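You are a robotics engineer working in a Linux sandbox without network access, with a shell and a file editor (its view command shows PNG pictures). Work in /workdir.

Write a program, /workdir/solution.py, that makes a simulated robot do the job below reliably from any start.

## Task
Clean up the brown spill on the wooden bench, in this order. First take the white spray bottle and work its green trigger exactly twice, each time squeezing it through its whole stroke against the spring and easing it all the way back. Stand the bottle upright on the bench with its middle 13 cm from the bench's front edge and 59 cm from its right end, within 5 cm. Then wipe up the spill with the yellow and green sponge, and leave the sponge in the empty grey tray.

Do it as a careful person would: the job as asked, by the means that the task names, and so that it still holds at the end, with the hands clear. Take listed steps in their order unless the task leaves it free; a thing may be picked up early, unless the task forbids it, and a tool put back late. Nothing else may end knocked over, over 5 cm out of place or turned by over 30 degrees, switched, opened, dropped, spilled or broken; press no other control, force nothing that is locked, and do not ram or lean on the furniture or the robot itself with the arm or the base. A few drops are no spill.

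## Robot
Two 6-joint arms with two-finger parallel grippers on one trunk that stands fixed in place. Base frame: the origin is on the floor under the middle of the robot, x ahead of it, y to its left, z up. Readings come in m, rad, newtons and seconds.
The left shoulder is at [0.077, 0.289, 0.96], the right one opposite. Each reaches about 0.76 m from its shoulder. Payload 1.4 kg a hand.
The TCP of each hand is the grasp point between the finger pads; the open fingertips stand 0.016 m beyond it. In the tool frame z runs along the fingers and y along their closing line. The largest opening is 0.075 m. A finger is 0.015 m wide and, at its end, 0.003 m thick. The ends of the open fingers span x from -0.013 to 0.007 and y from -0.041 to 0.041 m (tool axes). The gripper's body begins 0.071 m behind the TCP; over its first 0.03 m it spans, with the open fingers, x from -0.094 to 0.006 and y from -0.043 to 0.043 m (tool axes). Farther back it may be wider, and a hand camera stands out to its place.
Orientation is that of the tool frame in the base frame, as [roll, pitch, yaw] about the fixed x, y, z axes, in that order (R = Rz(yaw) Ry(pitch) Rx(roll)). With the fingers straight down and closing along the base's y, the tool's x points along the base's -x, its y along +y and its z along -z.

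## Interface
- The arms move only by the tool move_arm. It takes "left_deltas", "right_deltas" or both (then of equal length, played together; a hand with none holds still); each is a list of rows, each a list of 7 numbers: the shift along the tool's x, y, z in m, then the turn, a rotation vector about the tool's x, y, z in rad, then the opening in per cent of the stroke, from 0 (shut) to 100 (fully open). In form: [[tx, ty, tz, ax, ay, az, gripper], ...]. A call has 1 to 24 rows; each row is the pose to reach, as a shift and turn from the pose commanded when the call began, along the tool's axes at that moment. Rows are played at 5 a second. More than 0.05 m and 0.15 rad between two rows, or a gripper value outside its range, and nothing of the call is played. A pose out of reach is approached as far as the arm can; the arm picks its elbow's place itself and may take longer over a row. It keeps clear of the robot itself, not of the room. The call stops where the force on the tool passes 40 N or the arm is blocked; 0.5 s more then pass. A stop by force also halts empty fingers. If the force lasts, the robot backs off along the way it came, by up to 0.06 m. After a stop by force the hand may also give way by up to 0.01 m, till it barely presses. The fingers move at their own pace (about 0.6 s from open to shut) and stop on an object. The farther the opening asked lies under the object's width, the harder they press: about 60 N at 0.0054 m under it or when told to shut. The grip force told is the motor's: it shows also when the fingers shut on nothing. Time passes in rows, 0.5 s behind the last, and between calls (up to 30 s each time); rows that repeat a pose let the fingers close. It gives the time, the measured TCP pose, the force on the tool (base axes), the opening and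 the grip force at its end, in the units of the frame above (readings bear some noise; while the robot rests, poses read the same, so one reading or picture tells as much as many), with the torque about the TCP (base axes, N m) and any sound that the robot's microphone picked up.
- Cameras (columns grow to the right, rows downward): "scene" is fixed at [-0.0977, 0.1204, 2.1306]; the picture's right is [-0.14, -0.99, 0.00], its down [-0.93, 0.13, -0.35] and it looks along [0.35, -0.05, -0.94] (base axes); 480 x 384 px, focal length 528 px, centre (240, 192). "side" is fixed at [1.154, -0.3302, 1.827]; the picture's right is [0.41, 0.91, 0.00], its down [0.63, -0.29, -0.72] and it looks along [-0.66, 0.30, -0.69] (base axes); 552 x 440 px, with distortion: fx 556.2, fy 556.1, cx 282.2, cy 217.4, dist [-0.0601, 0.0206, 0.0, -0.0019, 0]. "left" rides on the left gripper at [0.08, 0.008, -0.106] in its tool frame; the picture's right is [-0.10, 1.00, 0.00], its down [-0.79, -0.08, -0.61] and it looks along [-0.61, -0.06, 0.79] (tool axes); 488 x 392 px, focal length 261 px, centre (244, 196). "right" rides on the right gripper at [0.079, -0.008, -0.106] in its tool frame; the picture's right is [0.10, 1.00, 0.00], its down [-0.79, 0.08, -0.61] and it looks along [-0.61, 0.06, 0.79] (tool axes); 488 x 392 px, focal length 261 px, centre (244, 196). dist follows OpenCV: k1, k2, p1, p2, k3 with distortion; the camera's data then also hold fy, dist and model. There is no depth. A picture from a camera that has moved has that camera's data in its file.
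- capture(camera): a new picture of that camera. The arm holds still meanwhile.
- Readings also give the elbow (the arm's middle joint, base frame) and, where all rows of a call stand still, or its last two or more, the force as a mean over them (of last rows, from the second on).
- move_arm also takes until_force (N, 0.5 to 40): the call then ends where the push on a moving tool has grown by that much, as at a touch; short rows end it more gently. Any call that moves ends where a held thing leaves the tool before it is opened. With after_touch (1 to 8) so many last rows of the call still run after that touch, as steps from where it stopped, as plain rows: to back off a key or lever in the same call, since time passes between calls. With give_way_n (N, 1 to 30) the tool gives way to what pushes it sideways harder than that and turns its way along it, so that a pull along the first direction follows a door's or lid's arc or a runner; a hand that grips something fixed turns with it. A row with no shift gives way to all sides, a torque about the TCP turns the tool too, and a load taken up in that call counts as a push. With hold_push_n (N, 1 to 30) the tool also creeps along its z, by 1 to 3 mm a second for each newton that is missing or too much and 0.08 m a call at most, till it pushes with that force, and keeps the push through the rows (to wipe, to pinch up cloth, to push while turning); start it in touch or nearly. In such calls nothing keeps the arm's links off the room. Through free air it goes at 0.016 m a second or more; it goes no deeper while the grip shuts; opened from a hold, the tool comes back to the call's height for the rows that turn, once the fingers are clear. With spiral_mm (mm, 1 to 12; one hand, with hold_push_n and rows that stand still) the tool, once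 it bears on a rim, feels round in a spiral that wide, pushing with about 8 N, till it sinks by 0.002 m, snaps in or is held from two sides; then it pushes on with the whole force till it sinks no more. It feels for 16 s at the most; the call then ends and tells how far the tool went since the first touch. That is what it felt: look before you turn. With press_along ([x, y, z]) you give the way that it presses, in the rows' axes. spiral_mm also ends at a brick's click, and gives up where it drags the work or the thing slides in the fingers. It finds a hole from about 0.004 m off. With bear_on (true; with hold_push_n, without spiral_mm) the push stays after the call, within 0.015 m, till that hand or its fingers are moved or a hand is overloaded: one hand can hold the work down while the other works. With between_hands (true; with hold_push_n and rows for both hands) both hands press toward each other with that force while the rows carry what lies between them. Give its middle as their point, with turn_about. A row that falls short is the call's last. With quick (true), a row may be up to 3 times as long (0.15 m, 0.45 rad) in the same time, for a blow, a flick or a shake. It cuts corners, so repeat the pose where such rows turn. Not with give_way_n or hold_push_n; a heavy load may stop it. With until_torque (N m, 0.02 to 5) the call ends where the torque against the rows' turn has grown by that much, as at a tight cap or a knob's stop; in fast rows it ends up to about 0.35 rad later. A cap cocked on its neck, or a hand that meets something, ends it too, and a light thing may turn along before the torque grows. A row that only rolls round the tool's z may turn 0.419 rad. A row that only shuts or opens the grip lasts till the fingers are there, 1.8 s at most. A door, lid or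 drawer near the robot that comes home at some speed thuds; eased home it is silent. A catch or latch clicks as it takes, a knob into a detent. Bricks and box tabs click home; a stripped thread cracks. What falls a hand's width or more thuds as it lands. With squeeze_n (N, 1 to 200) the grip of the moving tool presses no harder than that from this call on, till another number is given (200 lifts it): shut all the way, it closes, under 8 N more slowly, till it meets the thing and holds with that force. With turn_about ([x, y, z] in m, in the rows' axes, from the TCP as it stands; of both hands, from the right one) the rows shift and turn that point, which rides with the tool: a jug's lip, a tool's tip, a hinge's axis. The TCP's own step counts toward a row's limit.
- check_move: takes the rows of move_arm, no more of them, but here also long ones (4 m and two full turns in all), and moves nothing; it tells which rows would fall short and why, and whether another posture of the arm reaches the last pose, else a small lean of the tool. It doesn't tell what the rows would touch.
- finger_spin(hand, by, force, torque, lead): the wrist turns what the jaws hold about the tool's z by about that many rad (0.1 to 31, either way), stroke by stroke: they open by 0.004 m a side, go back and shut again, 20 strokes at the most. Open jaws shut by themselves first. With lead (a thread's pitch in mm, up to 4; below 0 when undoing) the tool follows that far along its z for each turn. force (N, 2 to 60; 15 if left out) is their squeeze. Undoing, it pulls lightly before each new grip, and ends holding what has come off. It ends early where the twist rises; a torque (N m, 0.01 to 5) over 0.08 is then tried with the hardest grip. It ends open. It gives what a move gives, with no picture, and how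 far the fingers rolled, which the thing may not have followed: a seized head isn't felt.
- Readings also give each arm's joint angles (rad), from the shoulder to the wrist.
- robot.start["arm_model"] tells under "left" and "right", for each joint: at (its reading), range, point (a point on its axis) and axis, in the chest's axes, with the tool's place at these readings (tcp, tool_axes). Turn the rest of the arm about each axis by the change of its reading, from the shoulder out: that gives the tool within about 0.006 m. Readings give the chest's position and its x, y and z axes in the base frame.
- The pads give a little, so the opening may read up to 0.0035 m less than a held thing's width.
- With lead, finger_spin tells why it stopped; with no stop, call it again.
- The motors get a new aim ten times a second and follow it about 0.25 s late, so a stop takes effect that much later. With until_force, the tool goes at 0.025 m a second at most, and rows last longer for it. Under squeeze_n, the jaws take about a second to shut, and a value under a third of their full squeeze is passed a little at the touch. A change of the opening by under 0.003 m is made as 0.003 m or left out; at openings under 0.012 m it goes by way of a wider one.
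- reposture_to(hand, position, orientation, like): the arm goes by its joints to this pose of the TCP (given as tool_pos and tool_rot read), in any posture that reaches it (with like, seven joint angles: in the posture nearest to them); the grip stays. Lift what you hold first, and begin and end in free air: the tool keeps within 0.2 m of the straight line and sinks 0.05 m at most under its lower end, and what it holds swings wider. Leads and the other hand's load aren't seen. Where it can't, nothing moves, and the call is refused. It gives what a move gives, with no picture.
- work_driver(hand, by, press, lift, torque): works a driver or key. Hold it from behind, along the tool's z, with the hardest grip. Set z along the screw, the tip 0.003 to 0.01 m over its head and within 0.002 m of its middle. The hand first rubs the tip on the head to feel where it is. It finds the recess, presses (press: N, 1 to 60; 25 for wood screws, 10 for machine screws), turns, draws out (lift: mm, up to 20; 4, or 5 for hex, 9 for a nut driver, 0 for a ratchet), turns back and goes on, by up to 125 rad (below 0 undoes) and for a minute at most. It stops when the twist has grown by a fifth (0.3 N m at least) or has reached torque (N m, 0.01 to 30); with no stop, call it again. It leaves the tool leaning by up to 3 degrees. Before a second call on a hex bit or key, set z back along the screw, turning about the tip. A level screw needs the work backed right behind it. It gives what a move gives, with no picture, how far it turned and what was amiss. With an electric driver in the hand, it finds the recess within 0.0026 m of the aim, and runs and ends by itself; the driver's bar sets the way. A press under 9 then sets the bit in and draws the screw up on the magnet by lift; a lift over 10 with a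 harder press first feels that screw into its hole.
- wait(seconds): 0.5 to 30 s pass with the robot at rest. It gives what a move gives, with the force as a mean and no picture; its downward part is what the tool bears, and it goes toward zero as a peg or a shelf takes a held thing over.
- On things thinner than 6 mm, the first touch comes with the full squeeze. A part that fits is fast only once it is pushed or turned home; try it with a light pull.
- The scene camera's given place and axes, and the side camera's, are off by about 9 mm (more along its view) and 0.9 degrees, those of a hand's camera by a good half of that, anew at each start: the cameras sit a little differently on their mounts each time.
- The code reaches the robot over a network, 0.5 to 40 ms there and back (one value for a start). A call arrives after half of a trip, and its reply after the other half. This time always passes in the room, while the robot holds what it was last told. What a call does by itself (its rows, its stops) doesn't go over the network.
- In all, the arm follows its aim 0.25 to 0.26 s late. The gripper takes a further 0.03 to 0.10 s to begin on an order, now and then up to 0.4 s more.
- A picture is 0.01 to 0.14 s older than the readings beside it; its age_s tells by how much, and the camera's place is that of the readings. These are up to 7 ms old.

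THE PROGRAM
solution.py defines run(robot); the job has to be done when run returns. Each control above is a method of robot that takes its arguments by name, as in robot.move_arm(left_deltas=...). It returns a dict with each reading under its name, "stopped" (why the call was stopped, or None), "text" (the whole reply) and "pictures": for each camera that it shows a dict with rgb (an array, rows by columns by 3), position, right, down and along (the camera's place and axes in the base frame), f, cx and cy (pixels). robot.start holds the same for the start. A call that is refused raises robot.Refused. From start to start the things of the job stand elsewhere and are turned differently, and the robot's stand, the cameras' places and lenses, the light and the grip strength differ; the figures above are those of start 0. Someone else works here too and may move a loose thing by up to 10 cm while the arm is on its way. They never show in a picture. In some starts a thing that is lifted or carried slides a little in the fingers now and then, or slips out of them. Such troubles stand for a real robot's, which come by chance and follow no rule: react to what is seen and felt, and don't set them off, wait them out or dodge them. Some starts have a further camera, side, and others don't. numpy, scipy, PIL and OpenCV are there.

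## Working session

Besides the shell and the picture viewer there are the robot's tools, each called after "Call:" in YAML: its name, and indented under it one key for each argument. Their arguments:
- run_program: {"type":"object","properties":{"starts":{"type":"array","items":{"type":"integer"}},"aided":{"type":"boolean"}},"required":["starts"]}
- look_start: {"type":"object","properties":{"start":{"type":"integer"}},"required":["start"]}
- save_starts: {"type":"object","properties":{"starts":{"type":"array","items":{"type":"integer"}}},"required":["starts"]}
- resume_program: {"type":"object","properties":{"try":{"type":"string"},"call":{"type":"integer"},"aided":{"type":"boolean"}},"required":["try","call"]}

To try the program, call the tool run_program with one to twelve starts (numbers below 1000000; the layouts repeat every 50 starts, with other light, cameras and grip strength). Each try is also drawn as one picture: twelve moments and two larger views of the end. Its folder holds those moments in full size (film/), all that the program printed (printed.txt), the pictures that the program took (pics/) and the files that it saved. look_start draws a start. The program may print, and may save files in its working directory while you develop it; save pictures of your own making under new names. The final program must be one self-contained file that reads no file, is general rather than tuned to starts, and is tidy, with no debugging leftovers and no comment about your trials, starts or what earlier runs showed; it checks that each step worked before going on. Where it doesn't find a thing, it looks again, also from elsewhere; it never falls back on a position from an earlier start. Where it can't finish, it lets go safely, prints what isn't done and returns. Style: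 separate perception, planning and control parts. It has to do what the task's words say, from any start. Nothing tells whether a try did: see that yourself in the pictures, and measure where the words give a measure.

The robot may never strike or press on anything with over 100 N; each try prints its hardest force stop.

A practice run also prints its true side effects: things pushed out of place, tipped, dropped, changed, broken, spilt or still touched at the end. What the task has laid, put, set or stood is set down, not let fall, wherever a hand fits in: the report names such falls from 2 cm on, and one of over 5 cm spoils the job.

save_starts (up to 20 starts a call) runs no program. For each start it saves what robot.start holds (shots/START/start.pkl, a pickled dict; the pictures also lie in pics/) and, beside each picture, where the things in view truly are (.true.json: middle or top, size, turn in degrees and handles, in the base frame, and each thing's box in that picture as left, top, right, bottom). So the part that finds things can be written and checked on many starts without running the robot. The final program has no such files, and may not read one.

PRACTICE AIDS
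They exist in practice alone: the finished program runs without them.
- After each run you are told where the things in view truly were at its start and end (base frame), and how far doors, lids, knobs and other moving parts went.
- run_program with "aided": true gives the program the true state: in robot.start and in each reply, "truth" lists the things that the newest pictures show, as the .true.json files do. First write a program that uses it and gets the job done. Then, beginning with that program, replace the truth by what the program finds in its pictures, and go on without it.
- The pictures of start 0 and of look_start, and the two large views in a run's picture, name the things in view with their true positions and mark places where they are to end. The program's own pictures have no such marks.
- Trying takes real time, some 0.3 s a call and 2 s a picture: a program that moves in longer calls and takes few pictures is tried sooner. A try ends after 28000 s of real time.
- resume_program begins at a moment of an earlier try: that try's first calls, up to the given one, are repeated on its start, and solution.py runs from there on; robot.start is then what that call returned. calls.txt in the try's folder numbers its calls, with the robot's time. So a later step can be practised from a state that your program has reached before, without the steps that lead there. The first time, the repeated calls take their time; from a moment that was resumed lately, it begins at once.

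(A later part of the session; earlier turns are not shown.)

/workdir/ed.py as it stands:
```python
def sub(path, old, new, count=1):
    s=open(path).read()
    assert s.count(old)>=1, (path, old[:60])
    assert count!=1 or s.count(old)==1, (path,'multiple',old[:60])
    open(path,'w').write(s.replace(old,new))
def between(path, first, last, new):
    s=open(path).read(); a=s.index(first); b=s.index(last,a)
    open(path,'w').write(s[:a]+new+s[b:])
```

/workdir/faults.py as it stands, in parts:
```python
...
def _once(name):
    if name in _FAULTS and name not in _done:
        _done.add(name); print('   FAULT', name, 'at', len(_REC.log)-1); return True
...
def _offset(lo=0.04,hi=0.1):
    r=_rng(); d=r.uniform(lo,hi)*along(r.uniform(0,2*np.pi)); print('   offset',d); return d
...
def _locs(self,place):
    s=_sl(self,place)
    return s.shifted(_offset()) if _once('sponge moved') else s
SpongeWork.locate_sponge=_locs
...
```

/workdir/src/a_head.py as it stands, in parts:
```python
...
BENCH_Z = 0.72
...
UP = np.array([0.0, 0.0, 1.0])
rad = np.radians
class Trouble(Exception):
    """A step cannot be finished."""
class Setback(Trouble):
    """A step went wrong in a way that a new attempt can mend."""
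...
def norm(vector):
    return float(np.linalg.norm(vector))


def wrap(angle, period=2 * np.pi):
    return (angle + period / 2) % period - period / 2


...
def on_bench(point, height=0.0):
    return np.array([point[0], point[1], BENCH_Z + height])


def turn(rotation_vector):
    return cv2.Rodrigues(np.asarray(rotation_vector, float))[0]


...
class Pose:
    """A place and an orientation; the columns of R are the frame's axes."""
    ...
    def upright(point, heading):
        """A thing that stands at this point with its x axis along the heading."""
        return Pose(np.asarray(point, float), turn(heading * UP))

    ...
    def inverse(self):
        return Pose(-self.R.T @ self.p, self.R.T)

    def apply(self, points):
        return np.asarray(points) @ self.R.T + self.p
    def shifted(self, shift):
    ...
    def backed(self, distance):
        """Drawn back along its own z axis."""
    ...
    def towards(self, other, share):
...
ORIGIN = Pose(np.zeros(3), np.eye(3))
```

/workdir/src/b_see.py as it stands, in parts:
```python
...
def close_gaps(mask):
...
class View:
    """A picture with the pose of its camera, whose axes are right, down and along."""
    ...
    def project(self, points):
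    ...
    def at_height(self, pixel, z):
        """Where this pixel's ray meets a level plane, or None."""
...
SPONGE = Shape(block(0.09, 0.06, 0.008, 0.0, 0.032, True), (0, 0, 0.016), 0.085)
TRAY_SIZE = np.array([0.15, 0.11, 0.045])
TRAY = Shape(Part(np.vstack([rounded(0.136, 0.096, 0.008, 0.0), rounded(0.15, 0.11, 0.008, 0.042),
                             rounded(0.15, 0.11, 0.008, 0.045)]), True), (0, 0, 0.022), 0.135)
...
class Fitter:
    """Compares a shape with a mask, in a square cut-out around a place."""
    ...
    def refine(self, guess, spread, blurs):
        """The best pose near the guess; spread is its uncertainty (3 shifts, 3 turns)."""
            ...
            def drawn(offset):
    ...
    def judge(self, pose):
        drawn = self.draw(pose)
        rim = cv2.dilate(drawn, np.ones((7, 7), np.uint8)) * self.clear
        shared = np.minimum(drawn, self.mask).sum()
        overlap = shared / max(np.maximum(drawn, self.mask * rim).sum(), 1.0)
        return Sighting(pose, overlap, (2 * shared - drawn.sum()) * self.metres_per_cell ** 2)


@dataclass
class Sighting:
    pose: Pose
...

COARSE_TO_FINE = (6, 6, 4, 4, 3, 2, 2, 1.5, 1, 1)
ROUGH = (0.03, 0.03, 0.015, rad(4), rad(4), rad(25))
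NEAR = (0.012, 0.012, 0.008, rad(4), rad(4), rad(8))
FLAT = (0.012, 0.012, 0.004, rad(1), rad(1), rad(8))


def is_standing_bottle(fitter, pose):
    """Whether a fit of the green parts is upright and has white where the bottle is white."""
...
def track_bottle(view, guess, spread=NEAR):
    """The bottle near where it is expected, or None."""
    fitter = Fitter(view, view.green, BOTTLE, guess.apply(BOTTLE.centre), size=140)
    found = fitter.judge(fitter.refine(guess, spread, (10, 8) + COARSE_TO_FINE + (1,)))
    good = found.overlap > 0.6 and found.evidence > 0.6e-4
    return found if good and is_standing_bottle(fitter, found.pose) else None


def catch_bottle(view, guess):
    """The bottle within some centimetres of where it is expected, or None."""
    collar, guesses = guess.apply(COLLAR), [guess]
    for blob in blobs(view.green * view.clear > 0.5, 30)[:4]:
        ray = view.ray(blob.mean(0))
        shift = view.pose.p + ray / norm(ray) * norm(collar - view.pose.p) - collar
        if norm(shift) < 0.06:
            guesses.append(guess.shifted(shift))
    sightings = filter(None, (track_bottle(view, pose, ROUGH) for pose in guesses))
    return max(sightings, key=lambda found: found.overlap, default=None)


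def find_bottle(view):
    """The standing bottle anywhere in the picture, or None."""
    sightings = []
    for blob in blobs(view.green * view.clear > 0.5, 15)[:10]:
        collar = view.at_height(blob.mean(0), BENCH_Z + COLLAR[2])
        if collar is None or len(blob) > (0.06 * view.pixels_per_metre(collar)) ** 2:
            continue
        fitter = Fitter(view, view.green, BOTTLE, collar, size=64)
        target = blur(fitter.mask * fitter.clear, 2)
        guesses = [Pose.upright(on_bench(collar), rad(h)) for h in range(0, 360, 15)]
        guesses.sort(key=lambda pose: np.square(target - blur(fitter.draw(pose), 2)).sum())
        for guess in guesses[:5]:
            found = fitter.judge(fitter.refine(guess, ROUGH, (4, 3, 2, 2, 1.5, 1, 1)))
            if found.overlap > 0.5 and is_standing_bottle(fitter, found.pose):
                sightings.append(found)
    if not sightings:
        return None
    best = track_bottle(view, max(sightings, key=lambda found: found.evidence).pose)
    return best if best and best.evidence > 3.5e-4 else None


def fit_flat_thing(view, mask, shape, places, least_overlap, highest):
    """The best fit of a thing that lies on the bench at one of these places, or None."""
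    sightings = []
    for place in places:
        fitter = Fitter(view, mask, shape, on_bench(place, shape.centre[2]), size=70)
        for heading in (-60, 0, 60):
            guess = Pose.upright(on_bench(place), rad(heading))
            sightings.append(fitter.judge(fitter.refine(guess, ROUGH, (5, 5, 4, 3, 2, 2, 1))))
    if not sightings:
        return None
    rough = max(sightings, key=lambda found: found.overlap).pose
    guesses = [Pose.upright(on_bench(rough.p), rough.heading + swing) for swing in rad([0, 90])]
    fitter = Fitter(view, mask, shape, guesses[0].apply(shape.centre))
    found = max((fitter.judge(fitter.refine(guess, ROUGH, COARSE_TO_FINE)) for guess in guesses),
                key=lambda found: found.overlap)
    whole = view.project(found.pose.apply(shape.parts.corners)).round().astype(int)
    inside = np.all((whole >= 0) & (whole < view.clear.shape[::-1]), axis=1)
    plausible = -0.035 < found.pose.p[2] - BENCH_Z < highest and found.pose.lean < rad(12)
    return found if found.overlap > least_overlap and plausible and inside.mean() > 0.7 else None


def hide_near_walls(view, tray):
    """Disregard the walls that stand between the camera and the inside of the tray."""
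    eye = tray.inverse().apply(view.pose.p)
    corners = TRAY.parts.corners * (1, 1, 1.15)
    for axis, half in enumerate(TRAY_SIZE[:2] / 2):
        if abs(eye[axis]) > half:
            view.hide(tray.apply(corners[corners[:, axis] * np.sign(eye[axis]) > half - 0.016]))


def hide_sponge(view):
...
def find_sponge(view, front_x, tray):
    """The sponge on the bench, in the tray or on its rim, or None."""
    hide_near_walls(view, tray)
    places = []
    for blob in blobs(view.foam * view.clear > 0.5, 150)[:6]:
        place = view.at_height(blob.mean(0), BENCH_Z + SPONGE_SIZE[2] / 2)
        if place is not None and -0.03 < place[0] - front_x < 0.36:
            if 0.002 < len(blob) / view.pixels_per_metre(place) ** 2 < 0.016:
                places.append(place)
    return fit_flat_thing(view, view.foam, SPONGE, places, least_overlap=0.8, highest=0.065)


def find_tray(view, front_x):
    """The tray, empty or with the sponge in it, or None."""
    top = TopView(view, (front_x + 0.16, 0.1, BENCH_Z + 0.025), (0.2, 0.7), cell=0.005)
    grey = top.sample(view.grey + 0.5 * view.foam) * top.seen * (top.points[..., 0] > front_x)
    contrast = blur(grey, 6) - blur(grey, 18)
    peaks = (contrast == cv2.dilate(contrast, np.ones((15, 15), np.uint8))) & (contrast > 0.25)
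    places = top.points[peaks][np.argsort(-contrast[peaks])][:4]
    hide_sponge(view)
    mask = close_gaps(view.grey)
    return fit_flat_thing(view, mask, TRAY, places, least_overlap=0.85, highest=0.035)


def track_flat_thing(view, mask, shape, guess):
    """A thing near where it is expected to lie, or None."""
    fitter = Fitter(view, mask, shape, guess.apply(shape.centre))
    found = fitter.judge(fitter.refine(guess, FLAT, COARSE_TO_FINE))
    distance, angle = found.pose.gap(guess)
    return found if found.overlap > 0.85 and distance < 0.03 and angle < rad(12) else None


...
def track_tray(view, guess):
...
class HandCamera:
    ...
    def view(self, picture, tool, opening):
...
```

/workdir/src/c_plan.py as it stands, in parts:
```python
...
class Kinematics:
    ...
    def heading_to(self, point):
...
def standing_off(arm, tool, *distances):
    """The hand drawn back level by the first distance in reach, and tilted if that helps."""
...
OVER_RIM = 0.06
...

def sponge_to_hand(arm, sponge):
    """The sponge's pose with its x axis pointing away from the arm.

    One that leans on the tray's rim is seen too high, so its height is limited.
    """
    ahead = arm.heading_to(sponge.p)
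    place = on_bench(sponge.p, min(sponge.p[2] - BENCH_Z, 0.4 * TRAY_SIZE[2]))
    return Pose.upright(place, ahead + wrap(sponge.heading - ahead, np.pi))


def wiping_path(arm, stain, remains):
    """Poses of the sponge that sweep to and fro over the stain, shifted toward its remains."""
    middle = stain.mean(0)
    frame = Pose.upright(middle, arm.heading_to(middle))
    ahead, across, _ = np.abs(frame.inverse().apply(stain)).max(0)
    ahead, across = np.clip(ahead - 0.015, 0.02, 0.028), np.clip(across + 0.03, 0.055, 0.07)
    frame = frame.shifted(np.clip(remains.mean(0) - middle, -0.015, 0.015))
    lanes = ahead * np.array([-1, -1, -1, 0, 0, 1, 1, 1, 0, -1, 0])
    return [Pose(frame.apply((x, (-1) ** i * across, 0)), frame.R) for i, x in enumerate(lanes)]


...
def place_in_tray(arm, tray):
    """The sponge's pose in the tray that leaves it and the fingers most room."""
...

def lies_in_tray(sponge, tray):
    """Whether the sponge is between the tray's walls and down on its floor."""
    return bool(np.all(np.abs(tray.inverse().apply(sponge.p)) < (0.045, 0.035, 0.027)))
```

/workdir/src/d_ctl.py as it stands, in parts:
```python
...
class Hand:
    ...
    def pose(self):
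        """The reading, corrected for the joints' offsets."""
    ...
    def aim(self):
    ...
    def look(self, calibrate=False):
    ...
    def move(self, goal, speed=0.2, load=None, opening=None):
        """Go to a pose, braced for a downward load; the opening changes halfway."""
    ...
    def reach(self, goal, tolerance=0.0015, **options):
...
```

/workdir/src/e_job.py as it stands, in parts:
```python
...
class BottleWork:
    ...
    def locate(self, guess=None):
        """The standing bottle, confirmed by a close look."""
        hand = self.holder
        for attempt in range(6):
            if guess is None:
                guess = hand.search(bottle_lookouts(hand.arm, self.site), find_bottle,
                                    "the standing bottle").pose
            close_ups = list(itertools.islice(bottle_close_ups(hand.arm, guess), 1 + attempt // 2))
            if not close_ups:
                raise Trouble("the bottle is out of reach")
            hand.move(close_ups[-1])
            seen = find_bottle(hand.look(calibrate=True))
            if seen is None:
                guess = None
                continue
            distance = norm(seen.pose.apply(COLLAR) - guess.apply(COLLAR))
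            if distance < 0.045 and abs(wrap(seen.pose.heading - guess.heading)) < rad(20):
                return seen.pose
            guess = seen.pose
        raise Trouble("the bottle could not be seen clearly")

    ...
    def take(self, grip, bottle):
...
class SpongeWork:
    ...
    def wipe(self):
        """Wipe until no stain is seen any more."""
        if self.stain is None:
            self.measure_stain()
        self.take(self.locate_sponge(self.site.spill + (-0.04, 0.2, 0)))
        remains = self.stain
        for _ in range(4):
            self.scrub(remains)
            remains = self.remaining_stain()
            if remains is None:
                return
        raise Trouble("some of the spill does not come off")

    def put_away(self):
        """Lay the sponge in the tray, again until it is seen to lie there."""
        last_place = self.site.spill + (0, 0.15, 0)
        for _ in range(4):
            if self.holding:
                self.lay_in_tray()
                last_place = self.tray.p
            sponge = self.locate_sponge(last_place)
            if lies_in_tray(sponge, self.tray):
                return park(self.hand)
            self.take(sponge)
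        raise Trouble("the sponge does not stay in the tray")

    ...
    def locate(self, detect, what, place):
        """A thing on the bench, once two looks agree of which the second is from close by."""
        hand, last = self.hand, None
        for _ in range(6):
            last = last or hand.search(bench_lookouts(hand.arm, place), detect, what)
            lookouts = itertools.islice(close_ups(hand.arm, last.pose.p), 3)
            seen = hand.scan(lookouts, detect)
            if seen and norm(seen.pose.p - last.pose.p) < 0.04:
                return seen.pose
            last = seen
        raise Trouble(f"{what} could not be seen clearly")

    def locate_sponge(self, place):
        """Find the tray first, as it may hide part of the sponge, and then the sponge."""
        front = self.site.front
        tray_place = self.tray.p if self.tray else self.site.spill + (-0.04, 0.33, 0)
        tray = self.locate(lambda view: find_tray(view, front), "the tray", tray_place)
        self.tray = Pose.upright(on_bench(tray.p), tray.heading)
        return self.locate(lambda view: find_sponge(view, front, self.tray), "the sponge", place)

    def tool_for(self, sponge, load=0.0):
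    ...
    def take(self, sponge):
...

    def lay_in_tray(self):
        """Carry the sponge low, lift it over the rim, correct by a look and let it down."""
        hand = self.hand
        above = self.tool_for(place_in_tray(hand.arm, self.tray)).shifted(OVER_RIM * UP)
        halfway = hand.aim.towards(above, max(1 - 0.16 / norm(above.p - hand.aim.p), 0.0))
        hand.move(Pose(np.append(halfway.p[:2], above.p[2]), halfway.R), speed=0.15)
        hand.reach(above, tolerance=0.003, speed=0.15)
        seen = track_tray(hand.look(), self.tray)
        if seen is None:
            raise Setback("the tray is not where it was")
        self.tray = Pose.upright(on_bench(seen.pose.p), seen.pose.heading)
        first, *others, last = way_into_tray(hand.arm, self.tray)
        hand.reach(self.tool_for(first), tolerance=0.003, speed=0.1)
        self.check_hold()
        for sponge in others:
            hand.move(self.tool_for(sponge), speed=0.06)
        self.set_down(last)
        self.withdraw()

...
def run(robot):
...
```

View /workdir/v/a.png

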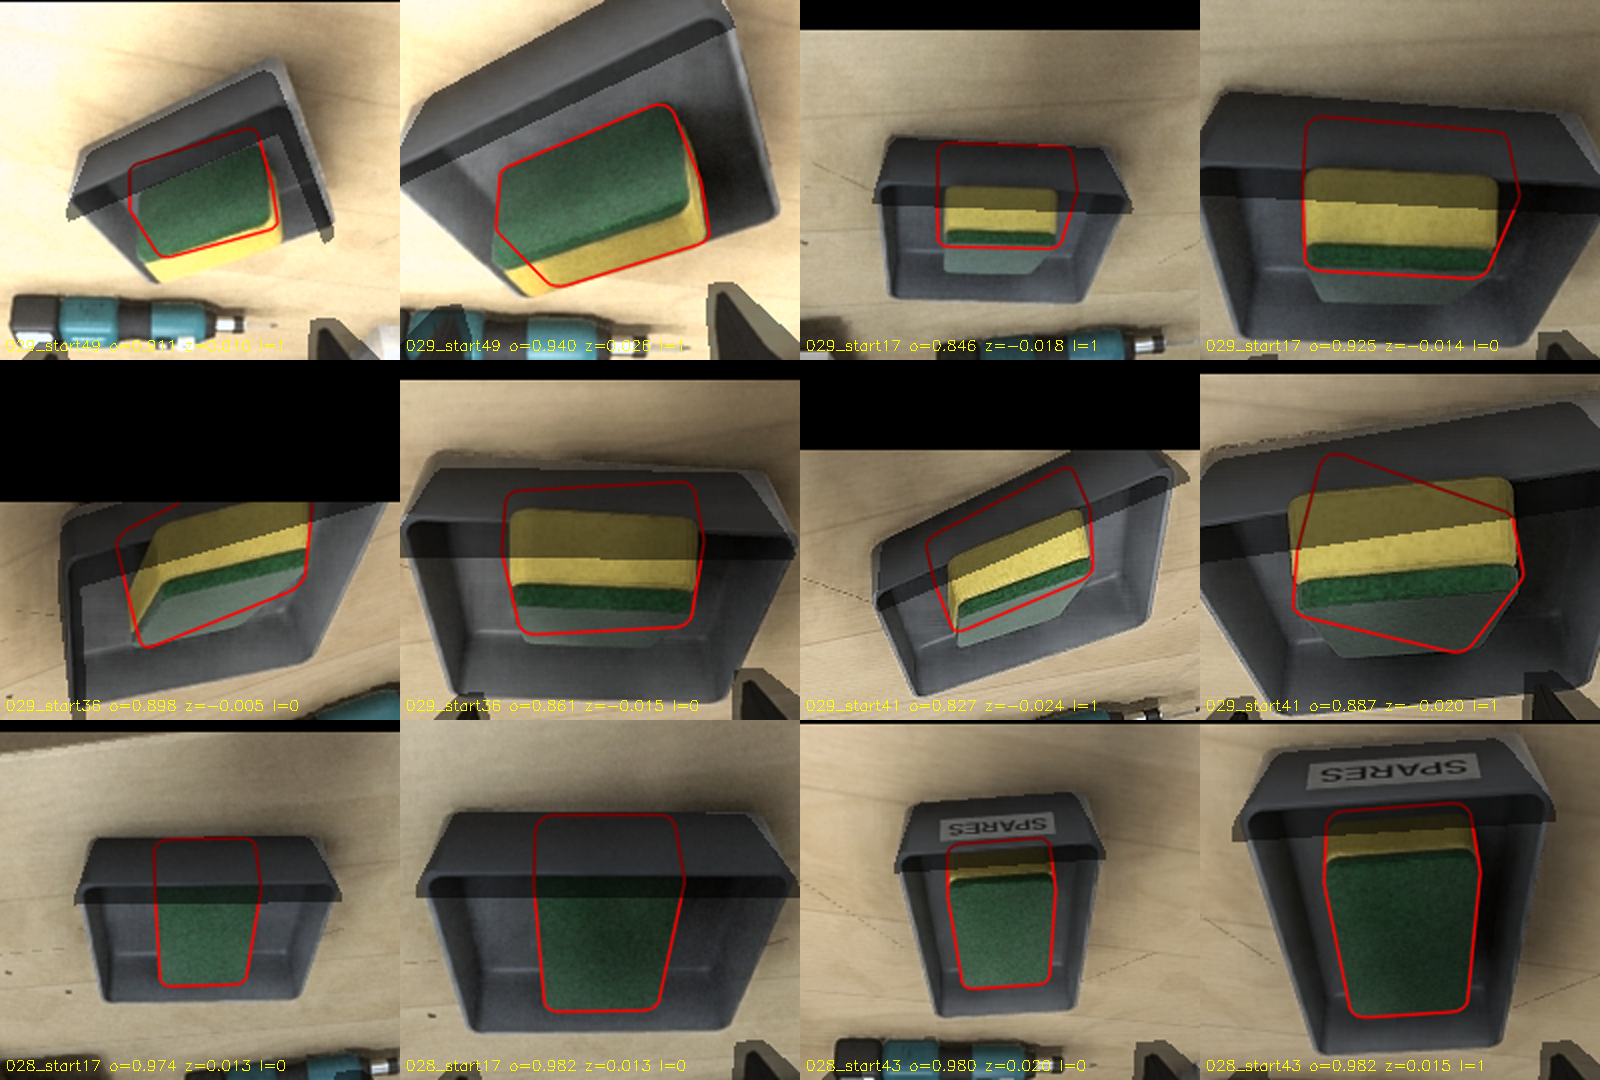

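```bash
cd /workdir; cat > t34.py <<'E'
from lib import *
from multiprocessing import Pool
def unview(v):
    V=View({'rgb':v[3],'f':v[5],'cx':v[6][0]+.5,'cy':v[6][1]+.5},Pose(v[1],v[2])); V.rgb=np.float32(v[3]); V.clear=v[4].astype(np.float32); return V
W=(0.03,0.03,0.015,rad(20),rad(20),rad(25))
def do(run):
    out=[]
    notes=pickle.load(open(run+'/notes.pkl','rb')); log=pickle.load(open(run+'/log.pkl','rb'))
    fs=[x for x in notes if x[1]=='find_sponge' and x[3]][-2:]
    for i,n,a,o in fs:
        V=unview(a[0]); P=Pose(o[1],o[2]); t={x['name']:x for x in log[i][2].get('truth') or []}
        if 'sponge' not in t: continue
        c=np.array(t['sponge']['centre'])
        V.clear=np.maximum(V.clear,np.float32(V.foam>0.5))
        t0=time.time()
        fitter=Fitter(V,V.foam,SPONGE,P.apply(SPONGE.centre))
        flat=max((fitter.judge(fitter.refine(Pose.upright(on_bench(P.p),P.heading+s),ROUGH,COARSE_TO_FINE)) for s in rad([0,90])),key=lambda f:f.overlap)
        ray=P.apply(SPONGE.centre)-V.pose.p; mid=V.pose.p+ray*(BENCH_Z+0.04-V.pose.p[2])/ray[2]
        gs=[Pose(mid,turn((P.heading+s)*UP)@turn(v))@ORIGIN.shifted((0,0,-0.016)) for s in rad([0,90]) for v in rad([(0,30,0),(0,-30,0),(30,0,0),(-30,0,0)])]
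        g=max((fitter.judge(fitter.refine(q,W,COARSE_TO_FINE)) for q in gs),key=lambda f:f.overlap)
        s=f'{run[5:]:12s} {i} z={c[2]:.3f}'
        for f in (flat,g):
            Q=f.pose; s+=f' | err {str(np.round(1000*(Q.apply(SPONGE.centre)-c))):18s} lean %2.0f h %4.0f o %.3f'%(np.degrees(Q.lean),np.degrees(Q.heading),f.overlap)
        out.append(s+' %.1fs'%(time.time()-t0))
    return out
if __name__=='__main__':
    cv2.setNumThreads(1)
    for o in Pool(4).map(do,sys.argv[1:]): print('\n'.join(o))
E
nproc; OMP_NUM_THREADS=1 python t34.py runs/029_start{49,17,36,41,43,44} runs/028_* runs/027_start{35,36,39,40,41}
```

```text
2
029_start49  196 z=0.756 | err [ 7. -4.  0.]      lean  2 h  -58 o 0.935 | err [-3. -8. 11.]      lean 10 h  -63 o 0.945 0.6s
029_start49  198 z=0.756 | err [12. -1.  6.]      lean  1 h  -52 o 0.930 | err [ 4. -5. 17.]      lean 13 h  -60 o 0.930 0.6s
029_start17  231 z=0.760 | err [ 14.   8. -49.]   lean  1 h   83 o 0.905 | err [-35.   3.   5.]   lean 31 h  179 o 0.935 0.6s
029_start17  233 z=0.760 | err [ 10.   8. -38.]   lean  1 h  -98 o 0.954 | err [-18.   1.   4.]   lean 39 h   -9 o 0.968 0.6s
029_start36  200 z=0.763 | err [ 19.  12. -32.]   lean  0 h   91 o 0.928 | err [ 2.  5. -1.]      lean 34 h  164 o 0.974 0.6s
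029_start36  202 z=0.763 | err [ 25.   5. -42.]   lean  1 h   86 o 0.918 | err [-10.   6.   8.]   lean 37 h  168 o 0.932 0.6s
029_start41  198 z=0.761 | err [ 31.  15. -55.]   lean  1 h  -72 o 0.873 | err [-8. -2.  2.]      lean 38 h    9 o 0.900 0.6s
029_start41  200 z=0.761 | err [ 21.   7. -41.]   lean  1 h   88 o 0.909 | err [-13.   3.   5.]   lean 33 h -171 o 0.921 0.4s
029_start43  169 z=0.763 | err [ 39.   9. -60.]   lean  6 h  -73 o 0.796 | err [-7.  1.  2.]      lean 51 h   33 o 0.931 0.6s
029_start43  171 z=0.763 | err [ 34.   7. -36.]   lean 10 h  -74 o 0.830 | err [ 26.   5. -32.]   lean 28 h  -74 o 0.956 0.4s
029_start44  163 z=0.740 | err [-3.  1.  5.]      lean  0 h   63 o 0.980 | err [-8.  2. 10.]      lean  3 h   62 o 0.977 0.3s
029_start44  165 z=0.740 | err [-2. -3.  6.]      lean  0 h   63 o 0.981 | err [-4. -2.  8.]      lean  5 h   60 o 0.980 0.5s
028_start17  125 z=0.740 | err [-16.   1.   9.]   lean  0 h   -6 o 0.980 | err [-22.   1.  14.]   lean  2 h   -6 o 0.980 0.4s
028_start17  127 z=0.740 | err [-14.   1.   8.]   lean  0 h   -6 o 0.982 | err [-17.   2.  10.]   lean  1 h   -6 o 0.983 0.5s
028_start23  150 z=0.740 | err [-10.   2.  15.]   lean  0 h   -4 o 0.978 | err [-13.   3.  18.]   lean  3 h   -3 o 0.981 0.6s
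028_start23  152 z=0.740 | err [-8.  2. 12.]      lean  0 h   -4 o 0.985 | err [-5.  2. 14.]      lean  7 h   -3 o 0.982 0.6s
028_start35  144 z=0.740 | err [-16.  -1.  16.]   lean  0 h   16 o 0.980 | err [-19.  -2.  20.]   lean  3 h   15 o 0.984 0.6s
028_start35  146 z=0.740 | err [-13.  -1.  13.]   lean  0 h   16 o 0.987 | err [-15.  -2.  14.]   lean  1 h   16 o 0.986 0.5s
028_start36  124 z=0.740 | err [-7.  3.  5.]      lean  3 h  -15 o 0.966 | err [-18.   3.  19.]   lean  9 h  -12 o 0.983 0.6s
028_start36  126 z=0.740 | err [-10.   4.  11.]   lean  2 h  -12 o 0.979 | err [-11.   4.  13.]   lean  5 h  -12 o 0.985 0.6s
028_start39  145 z=0.740 | err [-9.  2. 13.]      lean  1 h    7 o 0.972 | err [-19.   2.  23.]   lean  3 h    4 o 0.981 0.6s
028_start39  147 z=0.740 | err [-8.  2. 10.]      lean  2 h    4 o 0.977 | err [-11.   2.  14.]   lean  5 h    4 o 0.983 0.6s
028_start40  148 z=0.740 | err [-6.  3. 17.]      lean  1 h   -7 o 0.973 | err [-16.   2.  26.]   lean  4 h   -5 o 0.982 0.4s
028_start40  150 z=0.740 | err [-10.   5.  14.]   lean  0 h   -5 o 0.986 | err [-12.   5.  16.]   lean  3 h   -5 o 0.987 0.5s
028_start41  124 z=0.740 | err [-19.   2.  16.]   lean  0 h   13 o 0.983 | err [-22.   2.  17.]   lean  3 h   13 o 0.986 0.4s
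028_start41  126 z=0.740 | err [-14.   3.  12.]   lean  0 h   13 o 0.986 | err [-17.   3.  14.]   lean  1 h   13 o 0.987 0.6s
028_start43  120 z=0.740 | err [-14.  -2.  16.]   lean  0 h   14 o 0.980 | err [-17.  -4.  19.]   lean  2 h   14 o 0.984 0.5s
028_start43  122 z=0.740 | err [-11.   0.  11.]   lean  1 h   15 o 0.983 | err [-12.   1.  13.]   lean  3 h   15 o 0.984 0.5s
028_start44  125 z=0.740 | err [-6.  0.  5.]      lean  0 h   63 o 0.981 | err [-10.   1.   9.]   lean  3 h   61 o 0.977 0.5s
028_start44  127 z=0.740 | err [-2. -0.  5.]      lean  0 h   63 o 0.983 | err [-5.  0.  7.]      lean  3 h   61 o 0.981 0.7s
028_start45  144 z=0.740 | err [-2.  1. -0.]      lean  1 h  -26 o 0.975 | err [-12.   3.   8.]   lean  8 h  -25 o 0.971 0.6s
028_start45  146 z=0.740 | err [-4.  0. 11.]      lean  0 h  -26 o 0.981 | err [-4.  0. 11.]      lean  1 h  -26 o 0.980 0.5s
028_start47  142 z=0.740 | err [-4.  0.  9.]      lean  1 h  -17 o 0.973 | err [-9.  0. 13.]      lean  0 h  -16 o 0.974 0.6s
028_start47  144 z=0.740 | err [-7. -1. 10.]      lean  1 h  -18 o 0.981 | err [-7. -1. 11.]      lean  2 h  -17 o 0.981 0.6s
028_start48  120 z=0.740 | err [-1.  2.  1.]      lean  1 h  -19 o 0.978 | err [-10.   2.   7.]   lean  6 h  -19 o 0.975 0.5s
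028_start48  122 z=0.740 | err [-5.  2.  6.]      lean  0 h  -19 o 0.978 | err [-6.  2.  7.]      lean  1 h  -19 o 0.977 0.3s
027_start35  150 z=0.740 | err [ 73.  14. -36.]   lean  1 h  -77 o 0.837 | err [-2.  3. 20.]      lean 23 h   13 o 0.947 0.4s
027_start35  154 z=0.740 | err [-4.  3.  6.]      lean  0 h   15 o 0.985 | err [-5.  4.  8.]      lean  3 h   13 o 0.983 0.6s
027_start36  123 z=0.740 | err [ 29.   3. -10.]   lean 11 h  -13 o 0.892 | err [ 3.  0. 15.]      lean 21 h   -8 o 0.944 0.5s
027_start36  125 z=0.740 | err [12.  2.  7.]      lean 10 h  -12 o 0.891 | err [ 3.  3. 17.]      lean 20 h  -12 o 0.944 0.4s
027_start39  139 z=0.740 | err [-7.  1.  8.]      lean  1 h    7 o 0.934 | err [ 1.  2. 11.]      lean 18 h    6 o 0.952 0.6s
027_start39  141 z=0.740 | err [3. 2. 0.]         lean  1 h    8 o 0.949 | err [2. 6. 6.]         lean 13 h    3 o 0.954 0.5s
027_start40  109 z=0.736 | err [-3.  0. 15.]      lean  0 h    6 o 0.969 | err [-5.  2. 17.]      lean  4 h    5 o 0.968 0.5s
027_start40  111 z=0.736 | err [-3. -5.  9.]      lean  0 h    6 o 0.967 | err [-4. -4. 10.]      lean  1 h    6 o 0.968 0.3s
027_start41  120 z=0.740 | err [ 21.   7. -11.]   lean 10 h   15 o 0.899 | err [-3.  8. 14.]      lean 21 h   10 o 0.945 0.4s
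027_start41  122 z=0.740 | err [8. 5. 5.]         lean  9 h   12 o 0.899 | err [-0.  3. 14.]      lean 19 h   12 o 0.947 0.5s
```

```bash
cd /workdir; cat > t35.py <<'E'
import pickle,glob,numpy as np
o1=[]
for run in sorted(glob.glob('runs/02[5-8]_*')):
    try: notes=pickle.load(open(run+'/notes.pkl','rb'))
    except Exception: continue
    fs=[x for x in notes if x[1]=='find_sponge' and x[3]]
    if len(fs)>1: o1.append((round(fs[1][3][3],3),run))
print(sorted(o1)[:12],len(o1))
E
python t35.py; cat ed.py; cat build.sh fbuild.sh
```

```text
[(np.float32(0.962), 'runs/028_start48'), (np.float32(0.965), 'runs/026_start0'), (np.float32(0.965), 'runs/026_start27'), (np.float32(0.965), 'runs/026_start5'), (np.float32(0.965), 'runs/027_start32'), (np.float32(0.965), 'runs/028_start35'), (np.float32(0.965), 'runs/028_start45'), (np.float32(0.966), 'runs/026_start20'), (np.float32(0.966), 'runs/027_start34'), (np.float32(0.966), 'runs/027_start35'), (np.float32(0.966), 'runs/028_start43'), (np.float32(0.966), 'runs/028_start44')] 36
def sub(path, old, new, count=1):
    s=open(path).read()
    assert s.count(old)>=1, (path, old[:60])
    assert count!=1 or s.count(old)==1, (path,'multiple',old[:60])
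    open(path,'w').write(s.replace(old,new))
def between(path, first, last, new):
    s=open(path).read(); a=s.index(first); b=s.index(last,a)
    open(path,'w').write(s[:a]+new+s[b:])
#!/bin/bash
cd /workdir; cat src/a_head.py src/b_see.py src/c_plan.py src/d_ctl.py src/e_job.py > solution.py
[ "$1" = final ] || cat devwrap.py >> solution.py
python -c "import ast;ast.parse(open('solution.py').read())"
#!/bin/bash
cd /workdir; ./build.sh; sed "s/FAULTLIST/$1/" faults.py >> solution.py; python -c "import solution"
```

```bash
cd /workdir; cp -r src src_029; cat > e5.py <<'E'
from ed import *
B='src/b_see.py'
sub(B,'''FLAT = (0.012, 0.012, 0.004, rad(1), rad(1), rad(8))
''','''FLAT = (0.012, 0.012, 0.004, rad(1), rad(1), rad(8))
LEANING = (0.03, 0.03, 0.015, rad(20), rad(20), rad(25))
GOOD_OVERLAP = 0.95
''')
sub(B,'''        return Sighting(pose, overlap, (2 * shared - drawn.sum()) * self.metres_per_cell ** 2)
''','''        return Sighting(pose, overlap, (2 * shared - drawn.sum()) * self.metres_per_cell ** 2)

    def best_fit(self, guesses, spread, blurs):
        return best_of(self.judge(self.refine(guess, spread, blurs)) for guess in guesses)
''')
sub(B,'''COARSE_TO_FINE = (''','''def best_of(sightings):
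    return max(filter(None, sightings), key=lambda found: found.overlap, default=None)


COARSE_TO_FINE = (''')
sub(B,'''    found = fitter.judge(fitter.refine(guess, spread, (10, 8) + COARSE_TO_FINE + (1,)))
''','''    found = fitter.best_fit([guess], spread, (10, 8) + COARSE_TO_FINE + (1,))
''')
sub(B,'''    sightings = filter(None, (track_bottle(view, pose, ROUGH) for pose in guesses))
    return max(sightings, key=lambda found: found.overlap, default=None)
''','''    return best_of(track_bottle(view, pose, ROUGH) for pose in guesses)
''')
sub(B,'''            found = fitter.judge(fitter.refine(guess, ROUGH, (4, 3, 2, 2, 1.5, 1, 1)))
''','''            found = fitter.best_fit([guess], ROUGH, (4, 3, 2, 2, 1.5, 1, 1))
''')
between(B,'def fit_flat_thing','def hide_near_walls','''def fit_flat_thing(view, mask, shape, places):
    """The best fit of a thing that lies on the bench at one of these places, or None."""
    def rough_fit(place):
        fitter = Fitter(view, mask, shape, on_bench(place, shape.centre[2]), size=70)
        guesses = [Pose.upright(on_bench(place), heading) for heading in rad([-60, 0, 60])]
        return fitter.best_fit(guesses, ROUGH, (5, 5, 4, 3, 2, 2, 1))

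    rough = best_of(map(rough_fit, places))
    if rough is None:
        return None
    guesses = [Pose.upright(on_bench(rough.pose.p), rough.pose.heading + swing)
               for swing in rad([0, 90])]
    fitter = Fitter(view, mask, shape, guesses[0].apply(shape.centre))
    return fitter.best_fit(guesses, ROUGH, COARSE_TO_FINE)


def fit_leaning_sponge(view, flat):
    """The best fit of a sponge with one edge up on the tray's rim, where a flat fit has it."""
    middle = view.at_height(view.project(flat.apply(SPONGE.centre)), BENCH_Z + 0.04)
    if middle is None:
        return None
    leans = rad([(0, 30, 0), (0, -30, 0), (30, 0, 0), (-30, 0, 0)])
    guesses = [Pose.upright(middle, flat.heading + swing) @ Pose(ORIGIN.p, turn(lean))
               for swing, lean in itertools.product(rad([0, 90]), leans)]
    return Fitter(view, view.foam, SPONGE, middle).best_fit(
        [guess.backed(SPONGE.centre[2]) for guess in guesses], LEANING, COARSE_TO_FINE)


def mostly_in_picture(view, shape, pose):
    pixels = view.project(pose.apply(shape.parts.corners))
    return np.all((pixels >= 0) & (pixels < view.clear.shape[::-1]), axis=1).mean() > 0.7


''')
sub(B,'''    """Disregard the walls that stand between the camera and the inside of the tray."""
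    eye = tray.inverse().apply(view.pose.p)
    corners = TRAY.parts.corners * (1, 1, 1.15)
''','''    """Disregard the walls between the camera and the tray's inside, but not foam before them."""
    eye = tray.inverse().apply(view.pose.p)
    corners = TRAY.parts.corners * (1, 1, 1.15)
    foam = view.clear * (view.foam > 0.5)
''')
sub(B,'''> half - 0.016]))
''','''> half - 0.016]))
    view.clear = np.maximum(view.clear, foam)
''')
sub(B,'''    return fit_flat_thing(view, view.foam, SPONGE, places, least_overlap=0.8, highest=0.065)
''','''    found = fit_flat_thing(view, view.foam, SPONGE, places)
    if found is None:
        return None
    if found.overlap < GOOD_OVERLAP + 0.01 and norm((found.pose.p - tray.p)[:2]) < 0.09:
        found = best_of([found, fit_leaning_sponge(view, found.pose)])
    plausible = found.overlap > 0.8 and -0.035 < found.pose.p[2] - BENCH_Z < 0.065
    return found if plausible and mostly_in_picture(view, SPONGE, found.pose) else None
''')
sub(B,'''    mask = close_gaps(view.grey)
    return fit_flat_thing(view, mask, TRAY, places, least_overlap=0.85, highest=0.035)
''','''    found = fit_flat_thing(view, close_gaps(view.grey), TRAY, places)
    if found is None or found.overlap < 0.85 or not mostly_in_picture(view, TRAY, found.pose):
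        return None
    return found if abs(found.pose.p[2] - BENCH_Z) < 0.035 and found.pose.lean < rad(12) else None
''')
sub(B,'''    found = fitter.judge(fitter.refine(guess, FLAT, COARSE_TO_FINE))
''','''    found = fitter.best_fit([guess], FLAT, COARSE_TO_FINE)
''')
C='src/c_plan.py'
between(C,'def sponge_to_hand','def wiping_path','''def sponge_to_hand(arm, sponge):
    """A level sponge with the same middle, its x axis pointing away from the arm."""
    middle = sponge.apply(SPONGE.centre)
    ahead = arm.heading_to(middle)
    place = on_bench(middle, min(middle[2] - SPONGE.centre[2] - BENCH_Z, 0.4 * TRAY_SIZE[2]))
    return Pose.upright(place, ahead + wrap(sponge.heading - ahead, np.pi))


''')
between(C,'def lies_in_tray','\n\n\n' if False else '    return bool(np.all(np.abs(tray.inverse()','''def lies_in_tray(sponge, tray):
    """Whether a sighting shows the sponge between the tray's walls and flat on its floor."""
''')
sub(C,'''    return bool(np.all(np.abs(tray.inverse().apply(sponge.p)) < (0.045, 0.035, 0.027)))
''','''    inside = np.all(np.abs(tray.inverse().apply(sponge.pose.p)) < (0.045, 0.035, 0.027))
    return inside and sponge.pose.lean < rad(12) and sponge.overlap > GOOD_OVERLAP
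''')
E_='src/e_job.py'
sub(E_,'''        self.take(self.locate_sponge(self.site.spill + (-0.04, 0.2, 0)))
''','''        self.take(self.locate_sponge(self.site.spill + (-0.04, 0.2, 0)).pose)
''')
sub(E_,'''            self.take(sponge)
        raise Trouble("the sponge does not stay''','''            self.take(sponge.pose)
        raise Trouble("the sponge does not stay''')
sub(E_,'''        """A thing on the bench, once two looks agree of which the second is from close by."""''','''        """A close sighting of a thing on the bench that agrees with the look before it."""''')
sub(E_,'''                return seen.pose
            last = seen
''','''                return seen
            last = seen
''')
sub(E_,'''"the tray", tray_place)
''','''"the tray", tray_place).pose
''')
between(E_,'    def lay_in_tray','        first, *others','''    def lay_in_tray(self):
        """Carry the sponge low, lift it over the rim, correct by two looks and let it down."""
        hand = self.hand
        above = self.tool_for(place_in_tray(hand.arm, self.tray)).shifted(OVER_RIM * UP)
        short_of_it = standing_off(hand.arm, above, 0.06, 0.04)
        share = max(1 - 0.16 / norm(short_of_it.p - hand.aim.p), 0.0)
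        halfway = hand.aim.towards(short_of_it, share)
        hand.move(Pose(np.append(halfway.p[:2], above.p[2]), halfway.R), speed=0.15)
        for lookout_pose in (short_of_it, above):
            hand.reach(lookout_pose, tolerance=0.003, speed=0.15)
            seen = track_tray(hand.look(), self.tray)
            if seen is None:
                raise Setback("the tray is not where it was")
            self.tray = Pose.upright(on_bench(seen.pose.p), seen.pose.heading)
''')
sub('faults.py',"return s.shifted(_offset()) if _once('sponge moved') else s","return Sighting(s.pose.shifted(_offset()),s.overlap,s.evidence) if _once('sponge moved') else s")
E
python e5.py; ./fbuild.sh "('bottle moved','drop after wipe','tray moved','rim')"
```

```text
(no output)
```

Call:
run_program:
  starts: [49,17,36,41,43,44]
  aided: true

```text
start 49: the program ran to its end; ended at 586 s after 348 calls; force stops 0; side effects: none; picture: runs/030_start49/film.png
truly, at the start (base frame, m): spray bottle trigger middle [0.522, -0.073, 0.945], turned to -0.0 degrees (shut 0.0, open 20.0); spray bottle middle [0.51, -0.108, 0.855], turned -110.0 degrees; bench front strip top [0.5, 0.1, 0.72], turned -90.0 degrees; sponge middle [0.489, 0.221, 0.736]; fittings tray middle [0.526, 0.459, 0.742], turned -141.0 degrees
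truly, at the end (base frame, m): spray bottle trigger middle [0.524, -0.212, 0.945], turned to -0.0 degrees (shut 0.0, open 20.0); spray bottle middle [0.487, -0.213, 0.855], turned -179.0 degrees; bench front strip top [0.5, 0.1, 0.72], turned -90.0 degrees; sponge middle [0.517, 0.447, 0.765]; fittings tray middle [0.552, 0.418, 0.742], turned -142.0 degrees; screwdriver forward button middle [0.704, 0.48, 0.763], slid to -0.0 (shut 0.0, open 0.003); screwdriver reverse button middle [0.707, 0.458, 0.763], slid to -0.0 (shut 0.0, open 0.003); screwdriver bit holder middle [0.697, 0.53, 0.741], turned to 0.0 degrees (shut 0.0, open 360.0); cordless screwdriver middle [0.711, 0.436, 0.741], turned 8.0 degrees; screwdriver battery middle [0.721, 0.36, 0.741], turned 8.0 degrees
truly, parts that move: spray bottle trigger turns from 0 (shut) to 20 (open) degrees: -0 at the start, -0 to 20 on the way, -0 at the end; screwdriver reverse button slides from 0 (shut) to 3 (open) mm: -0 at the start, -0 to -0 on the way, -0 at the end; screwdriver forward button slides from 0 (shut) to 3 (open) mm: -0 at the start, -0 to -0 on the way, -0 at the end; screwdriver bit holder turns from 0 (shut) to 360 (open) degrees: 0 at the start, 0 to 0 on the way, 0 at the end
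   FAULT bottle moved at 17
   offset [-0.0707  0.0171  0.    ]
Setback: the bottle is not where it was.
   FAULT drop after wipe at 113
Setback: emulated slip.
   FAULT tray moved at 155
   offset [-0.0921  0.0278  0.    ]
Setback: the tray is not where it was.
   FAULT rim at 192
   rim (-0.052, 0, 0)
Setback: the left hand is held up.
Setback: the sponge is not where it was.
Setback: the sponge is not where it was.
Setback: the sponge is not where it was.
Setback: the sponge is not where it was.
Setback: the sponge is not where it was.
Setback: the left hand is held up.
Giving up: there were too many setbacks. Not done: leaving the sponge in the tray.

start 17: the program ran to its end; ended at 441 s after 262 calls; force stops 0; side effects: none; picture: runs/030_start17/film.png
truly, at the start (base frame, m): spray bottle trigger middle [0.471, -0.161, 0.945], turned to -0.0 degrees (shut 0.0, open 20.0); spray bottle middle [0.435, -0.153, 0.855], turned 167.0 degrees; bench front strip top [0.5, 0.05, 0.72], turned -90.0 degrees; sponge middle [0.522, 0.162, 0.736]; fittings tray middle [0.486, 0.298, 0.742], turned 174.0 degrees
truly, at the end (base frame, m): spray bottle trigger middle [0.51, -0.266, 0.945], turned to -0.0 degrees (shut 0.0, open 20.0); spray bottle middle [0.474, -0.26, 0.855], turned 171.0 degrees; bench front strip top [0.5, 0.05, 0.72], turned -90.0 degrees; sponge middle [0.439, 0.291, 0.74]; fittings tray middle [0.438, 0.304, 0.742], turned -176.0 degrees
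truly, parts that move: spray bottle trigger turns from 0 (shut) to 20 (open) degrees: -0 at the start, -0 to 20 on the way, -0 at the end; screwdriver reverse button slides from 0 (shut) to 3 (open) mm: -0 at the start, -0 to -0 on the way, -0 at the end; screwdriver forward button slides from 0 (shut) to 3 (open) mm: -0 at the start, -0 to -0 on the way, -0 at the end; screwdriver bit holder turns from 0 (shut) to 360 (open) degrees: 0 at the start, 0 to 0 on the way, 0 at the end
   FAULT bottle moved at 16
   offset [0.033  0.0346 0.    ]
   FAULT drop after wipe at 107
Setback: emulated slip.
   FAULT tray moved at 150
   offset [0.074 0.037 0.   ]
Setback: the tray is not where it was.
   FAULT rim at 185
   rim (-0.03, 0, 0)
Setback: the tray is not where it was.
The job is done.

start 36: the program ran to its end; ended at 447 s after 262 calls; force stops 0; side effects: none; picture: runs/030_start36/film.png
truly, at the start (base frame, m): spray bottle trigger middle [0.545, -0.195, 0.945], turned to -0.0 degrees (shut 0.0, open 20.0); spray bottle middle [0.508, -0.201, 0.855], turned -171.0 degrees; bench front strip top [0.5, 0.0, 0.72], turned -90.0 degrees; sponge middle [0.458, 0.097, 0.736]; fittings tray middle [0.512, 0.261, 0.742], turned 167.0 degrees
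truly, at the end (base frame, m): spray bottle trigger middle [0.528, -0.326, 0.945], turned to -0.0 degrees (shut 0.0, open 20.0); spray bottle middle [0.493, -0.314, 0.855], turned 161.0 degrees; bench front strip top [0.5, 0.0, 0.72], turned -90.0 degrees; sponge middle [0.513, 0.263, 0.74]; fittings tray middle [0.512, 0.261, 0.742], turned 167.0 degrees
truly, parts that move: spray bottle trigger turns from 0 (shut) to 20 (open) degrees: -0 at the start, -0 to 20 on the way, -0 at the end; screwdriver reverse button slides from 0 (shut) to 3 (open) mm: -0 at the start, -0 to -0 on the way, -0 at the end; screwdriver forward button slides from 0 (shut) to 3 (open) mm: -0 at the start, -0 to -0 on the way, -0 at the end; screwdriver bit holder turns from 0 (shut) to 360 (open) degrees: 0 at the start, 0 to 0 on the way, 0 at the end
   FAULT bottle moved at 19
   offset [-0.0649 -0.0027  0.    ]
   FAULT drop after wipe at 133
Setback: emulated slip.
   FAULT tray moved at 175
   offset [ 0.05   -0.0338  0.    ]
Setback: the tray is not where it was.
   FAULT rim at 211
   rim (0.022, 0, 0)
The job is done.

start 41: the program ran to its end; ended at 482 s after 285 calls; force stops 0; side effects: none; picture: runs/030_start41/film.png
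truly, at the start (base frame, m): spray bottle trigger middle [0.444, -0.104, 0.945], turned to -0.0 degrees (shut 0.0, open 20.0); spray bottle middle [0.412, -0.086, 0.855], turned 151.0 degrees; bench front strip top [0.45, 0.1, 0.72], turned -90.0 degrees; sponge middle [0.398, 0.223, 0.736]; fittings tray middle [0.46, 0.384, 0.742], turned -166.0 degrees; screwdriver battery middle [0.671, 0.36, 0.741], turned 8.0 degrees
truly, at the end (base frame, m): spray bottle trigger middle [0.462, -0.202, 0.945], turned to -0.0 degrees (shut 0.0, open 20.0); spray bottle middle [0.425, -0.202, 0.855], turned -180.0 degrees; bench front strip top [0.45, 0.1, 0.72], turned -90.0 degrees; sponge middle [0.444, 0.169, 0.736]; fittings tray middle [0.46, 0.384, 0.742], turned -166.0 degrees; screwdriver battery middle [0.671, 0.36, 0.741], turned 8.0 degrees; padded batten middle [0.75, 0.095, 0.743], turned -91.0 degrees; cordless screwdriver middle [0.661, 0.436, 0.741], turned 8.0 degrees; screwdriver reverse button middle [0.657, 0.458, 0.763], slid to -0.0 (shut 0.0, open 0.003); screwdriver forward button middle [0.654, 0.48, 0.763], slid to -0.0 (shut 0.0, open 0.003)
truly, parts that move: spray bottle trigger turns from 0 (shut) to 20 (open) degrees: -0 at the start, -0 to 20 on the way, -0 at the end; screwdriver reverse button slides from 0 (shut) to 3 (open) mm: -0 at the start, -0 to -0 on the way, -0 at the end; screwdriver forward button slides from 0 (shut) to 3 (open) mm: -0 at the start, -0 to -0 on the way, -0 at the end; screwdriver bit holder turns from 0 (shut) to 360 (open) degrees: 0 at the start, 0 to 0 on the way, 0 at the end
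   FAULT bottle moved at 16
   offset [ 0.0738 -0.0458  0.    ]
   FAULT drop after wipe at 106
Setback: emulated slip.
   FAULT tray moved at 149
   offset [-0.0223  0.0786  0.    ]
Setback: the tray is not where it was.
   FAULT rim at 184
   rim (0, 0.06, 0)
Giving up: the sponge does not stay in the tray. Not done: leaving the sponge in the tray.

start 43: the program ran to its end; ended at 420 s after 243 calls; force stops 0; side effects: none; picture: runs/030_start43/film.png
truly, at the start (base frame, m): spray bottle trigger middle [0.588, -0.067, 0.945], turned to -0.0 degrees (shut 0.0, open 20.0); spray bottle middle [0.568, -0.098, 0.855], turned -123.0 degrees; bench front strip top [0.5, 0.1, 0.72], turned -90.0 degrees; sponge middle [0.452, 0.184, 0.736]; fittings tray middle [0.516, 0.435, 0.742], turned -76.0 degrees
truly, at the end (base frame, m): spray bottle trigger middle [0.522, -0.197, 0.945], turned to -0.0 degrees (shut 0.0, open 20.0); spray bottle middle [0.486, -0.204, 0.855], turned -170.0 degrees; bench front strip top [0.5, 0.1, 0.72], turned -90.0 degrees; sponge middle [0.538, 0.439, 0.74]; fittings tray middle [0.518, 0.435, 0.742], turned -76.0 degrees
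truly, parts that move: spray bottle trigger turns from 0 (shut) to 20 (open) degrees: -0 at the start, -0 to 20 on the way, -0 at the end; screwdriver reverse button slides from 0 (shut) to 3 (open) mm: -0 at the start, -0 to -0 on the way, -0 at the end; screwdriver forward button slides from 0 (shut) to 3 (open) mm: -0 at the start, -0 to -0 on the way, -0 at the end; screwdriver bit holder turns from 0 (shut) to 360 (open) degrees: 0 at the start, 0 to 0 on the way, 0 at the end
   FAULT bottle moved at 16
   offset [ 0.0541 -0.0239  0.    ]
Setback: the bottle is not where it was.
   FAULT drop after wipe at 110
Setback: emulated slip.
   FAULT tray moved at 154
   offset [-0.0105  0.0429  0.    ]
Setback: the tray is not where it was.
   FAULT rim at 192
   rim (0.045, 0, 0)
The job is done.

start 44: the program ran to its end; ended at 568 s after 371 calls; force stops 0; side effects: tray spare was pushed out of place; picture: runs/030_start44/film.png
truly, at the start (base frame, m): spray bottle trigger middle [0.433, -0.163, 0.945], turned to -0.0 degrees (shut 0.0, open 20.0); spray bottle middle [0.413, -0.194, 0.855], turned -122.0 degrees; bench front strip top [0.5, 0.0, 0.72], turned -90.0 degrees; sponge middle [0.482, 0.097, 0.736]; fittings tray middle [0.498, 0.317, 0.742], turned -25.0 degrees
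truly, at the end (base frame, m): spray bottle trigger middle [0.545, -0.318, 0.945], turned to -0.0 degrees (shut 0.0, open 20.0); spray bottle middle [0.509, -0.311, 0.855], turned 170.0 degrees; bench front strip top [0.5, 0.0, 0.72], turned -90.0 degrees; sponge middle [0.481, 0.072, 0.771]; fittings tray middle [0.493, 0.086, 0.742], turned -128.0 degrees; screwdriver battery middle [0.721, 0.26, 0.741], turned 8.0 degrees; cordless screwdriver middle [0.711, 0.336, 0.741], turned 8.0 degrees; screwdriver reverse button middle [0.707, 0.358, 0.763], slid to -0.0 (shut 0.0, open 0.003); screwdriver forward button middle [0.704, 0.38, 0.763], slid to -0.0 (shut 0.0, open 0.003); padded batten middle [0.8, -0.005, 0.743], turned -91.0 degrees; screwdriver bit holder middle [0.697, 0.43, 0.741], turned to 0.0 degrees (shut 0.0, open 360.0)
truly, parts that move: spray bottle trigger turns from 0 (shut) to 20 (open) degrees: -0 at the start, -0 to 20 on the way, -0 at the end; screwdriver reverse button slides from 0 (shut) to 3 (open) mm: -0 at the start, -0 to -0 on the way, -0 at the end; screwdriver forward button slides from 0 (shut) to 3 (open) mm: -0 at the start, -0 to -0 on the way, -0 at the end; screwdriver bit holder turns from 0 (shut) to 360 (open) degrees: 0 at the start, 0 to 0 on the way, 0 at the end
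   FAULT bottle moved at 16
   offset [-0.0451 -0.005   0.    ]
   FAULT drop after wipe at 105
Setback: emulated slip.
   FAULT tray moved at 148
   offset [-0.0728 -0.053   0.    ]
Setback: the tray is not where it was.
   FAULT rim at 188
   rim (0.045, 0, 0)
Setback: the tray is not where it was.
Setback: the sponge is not where it was.
Setback: the sponge is not where it was.
Setback: the sponge is not where it was.
Setback: the sponge is not where it was.
Setback: the sponge is not where it was.
Setback: the sponge is not where it was.
Giving up: there were too many setbacks. Not done: leaving the sponge in the tray.
```

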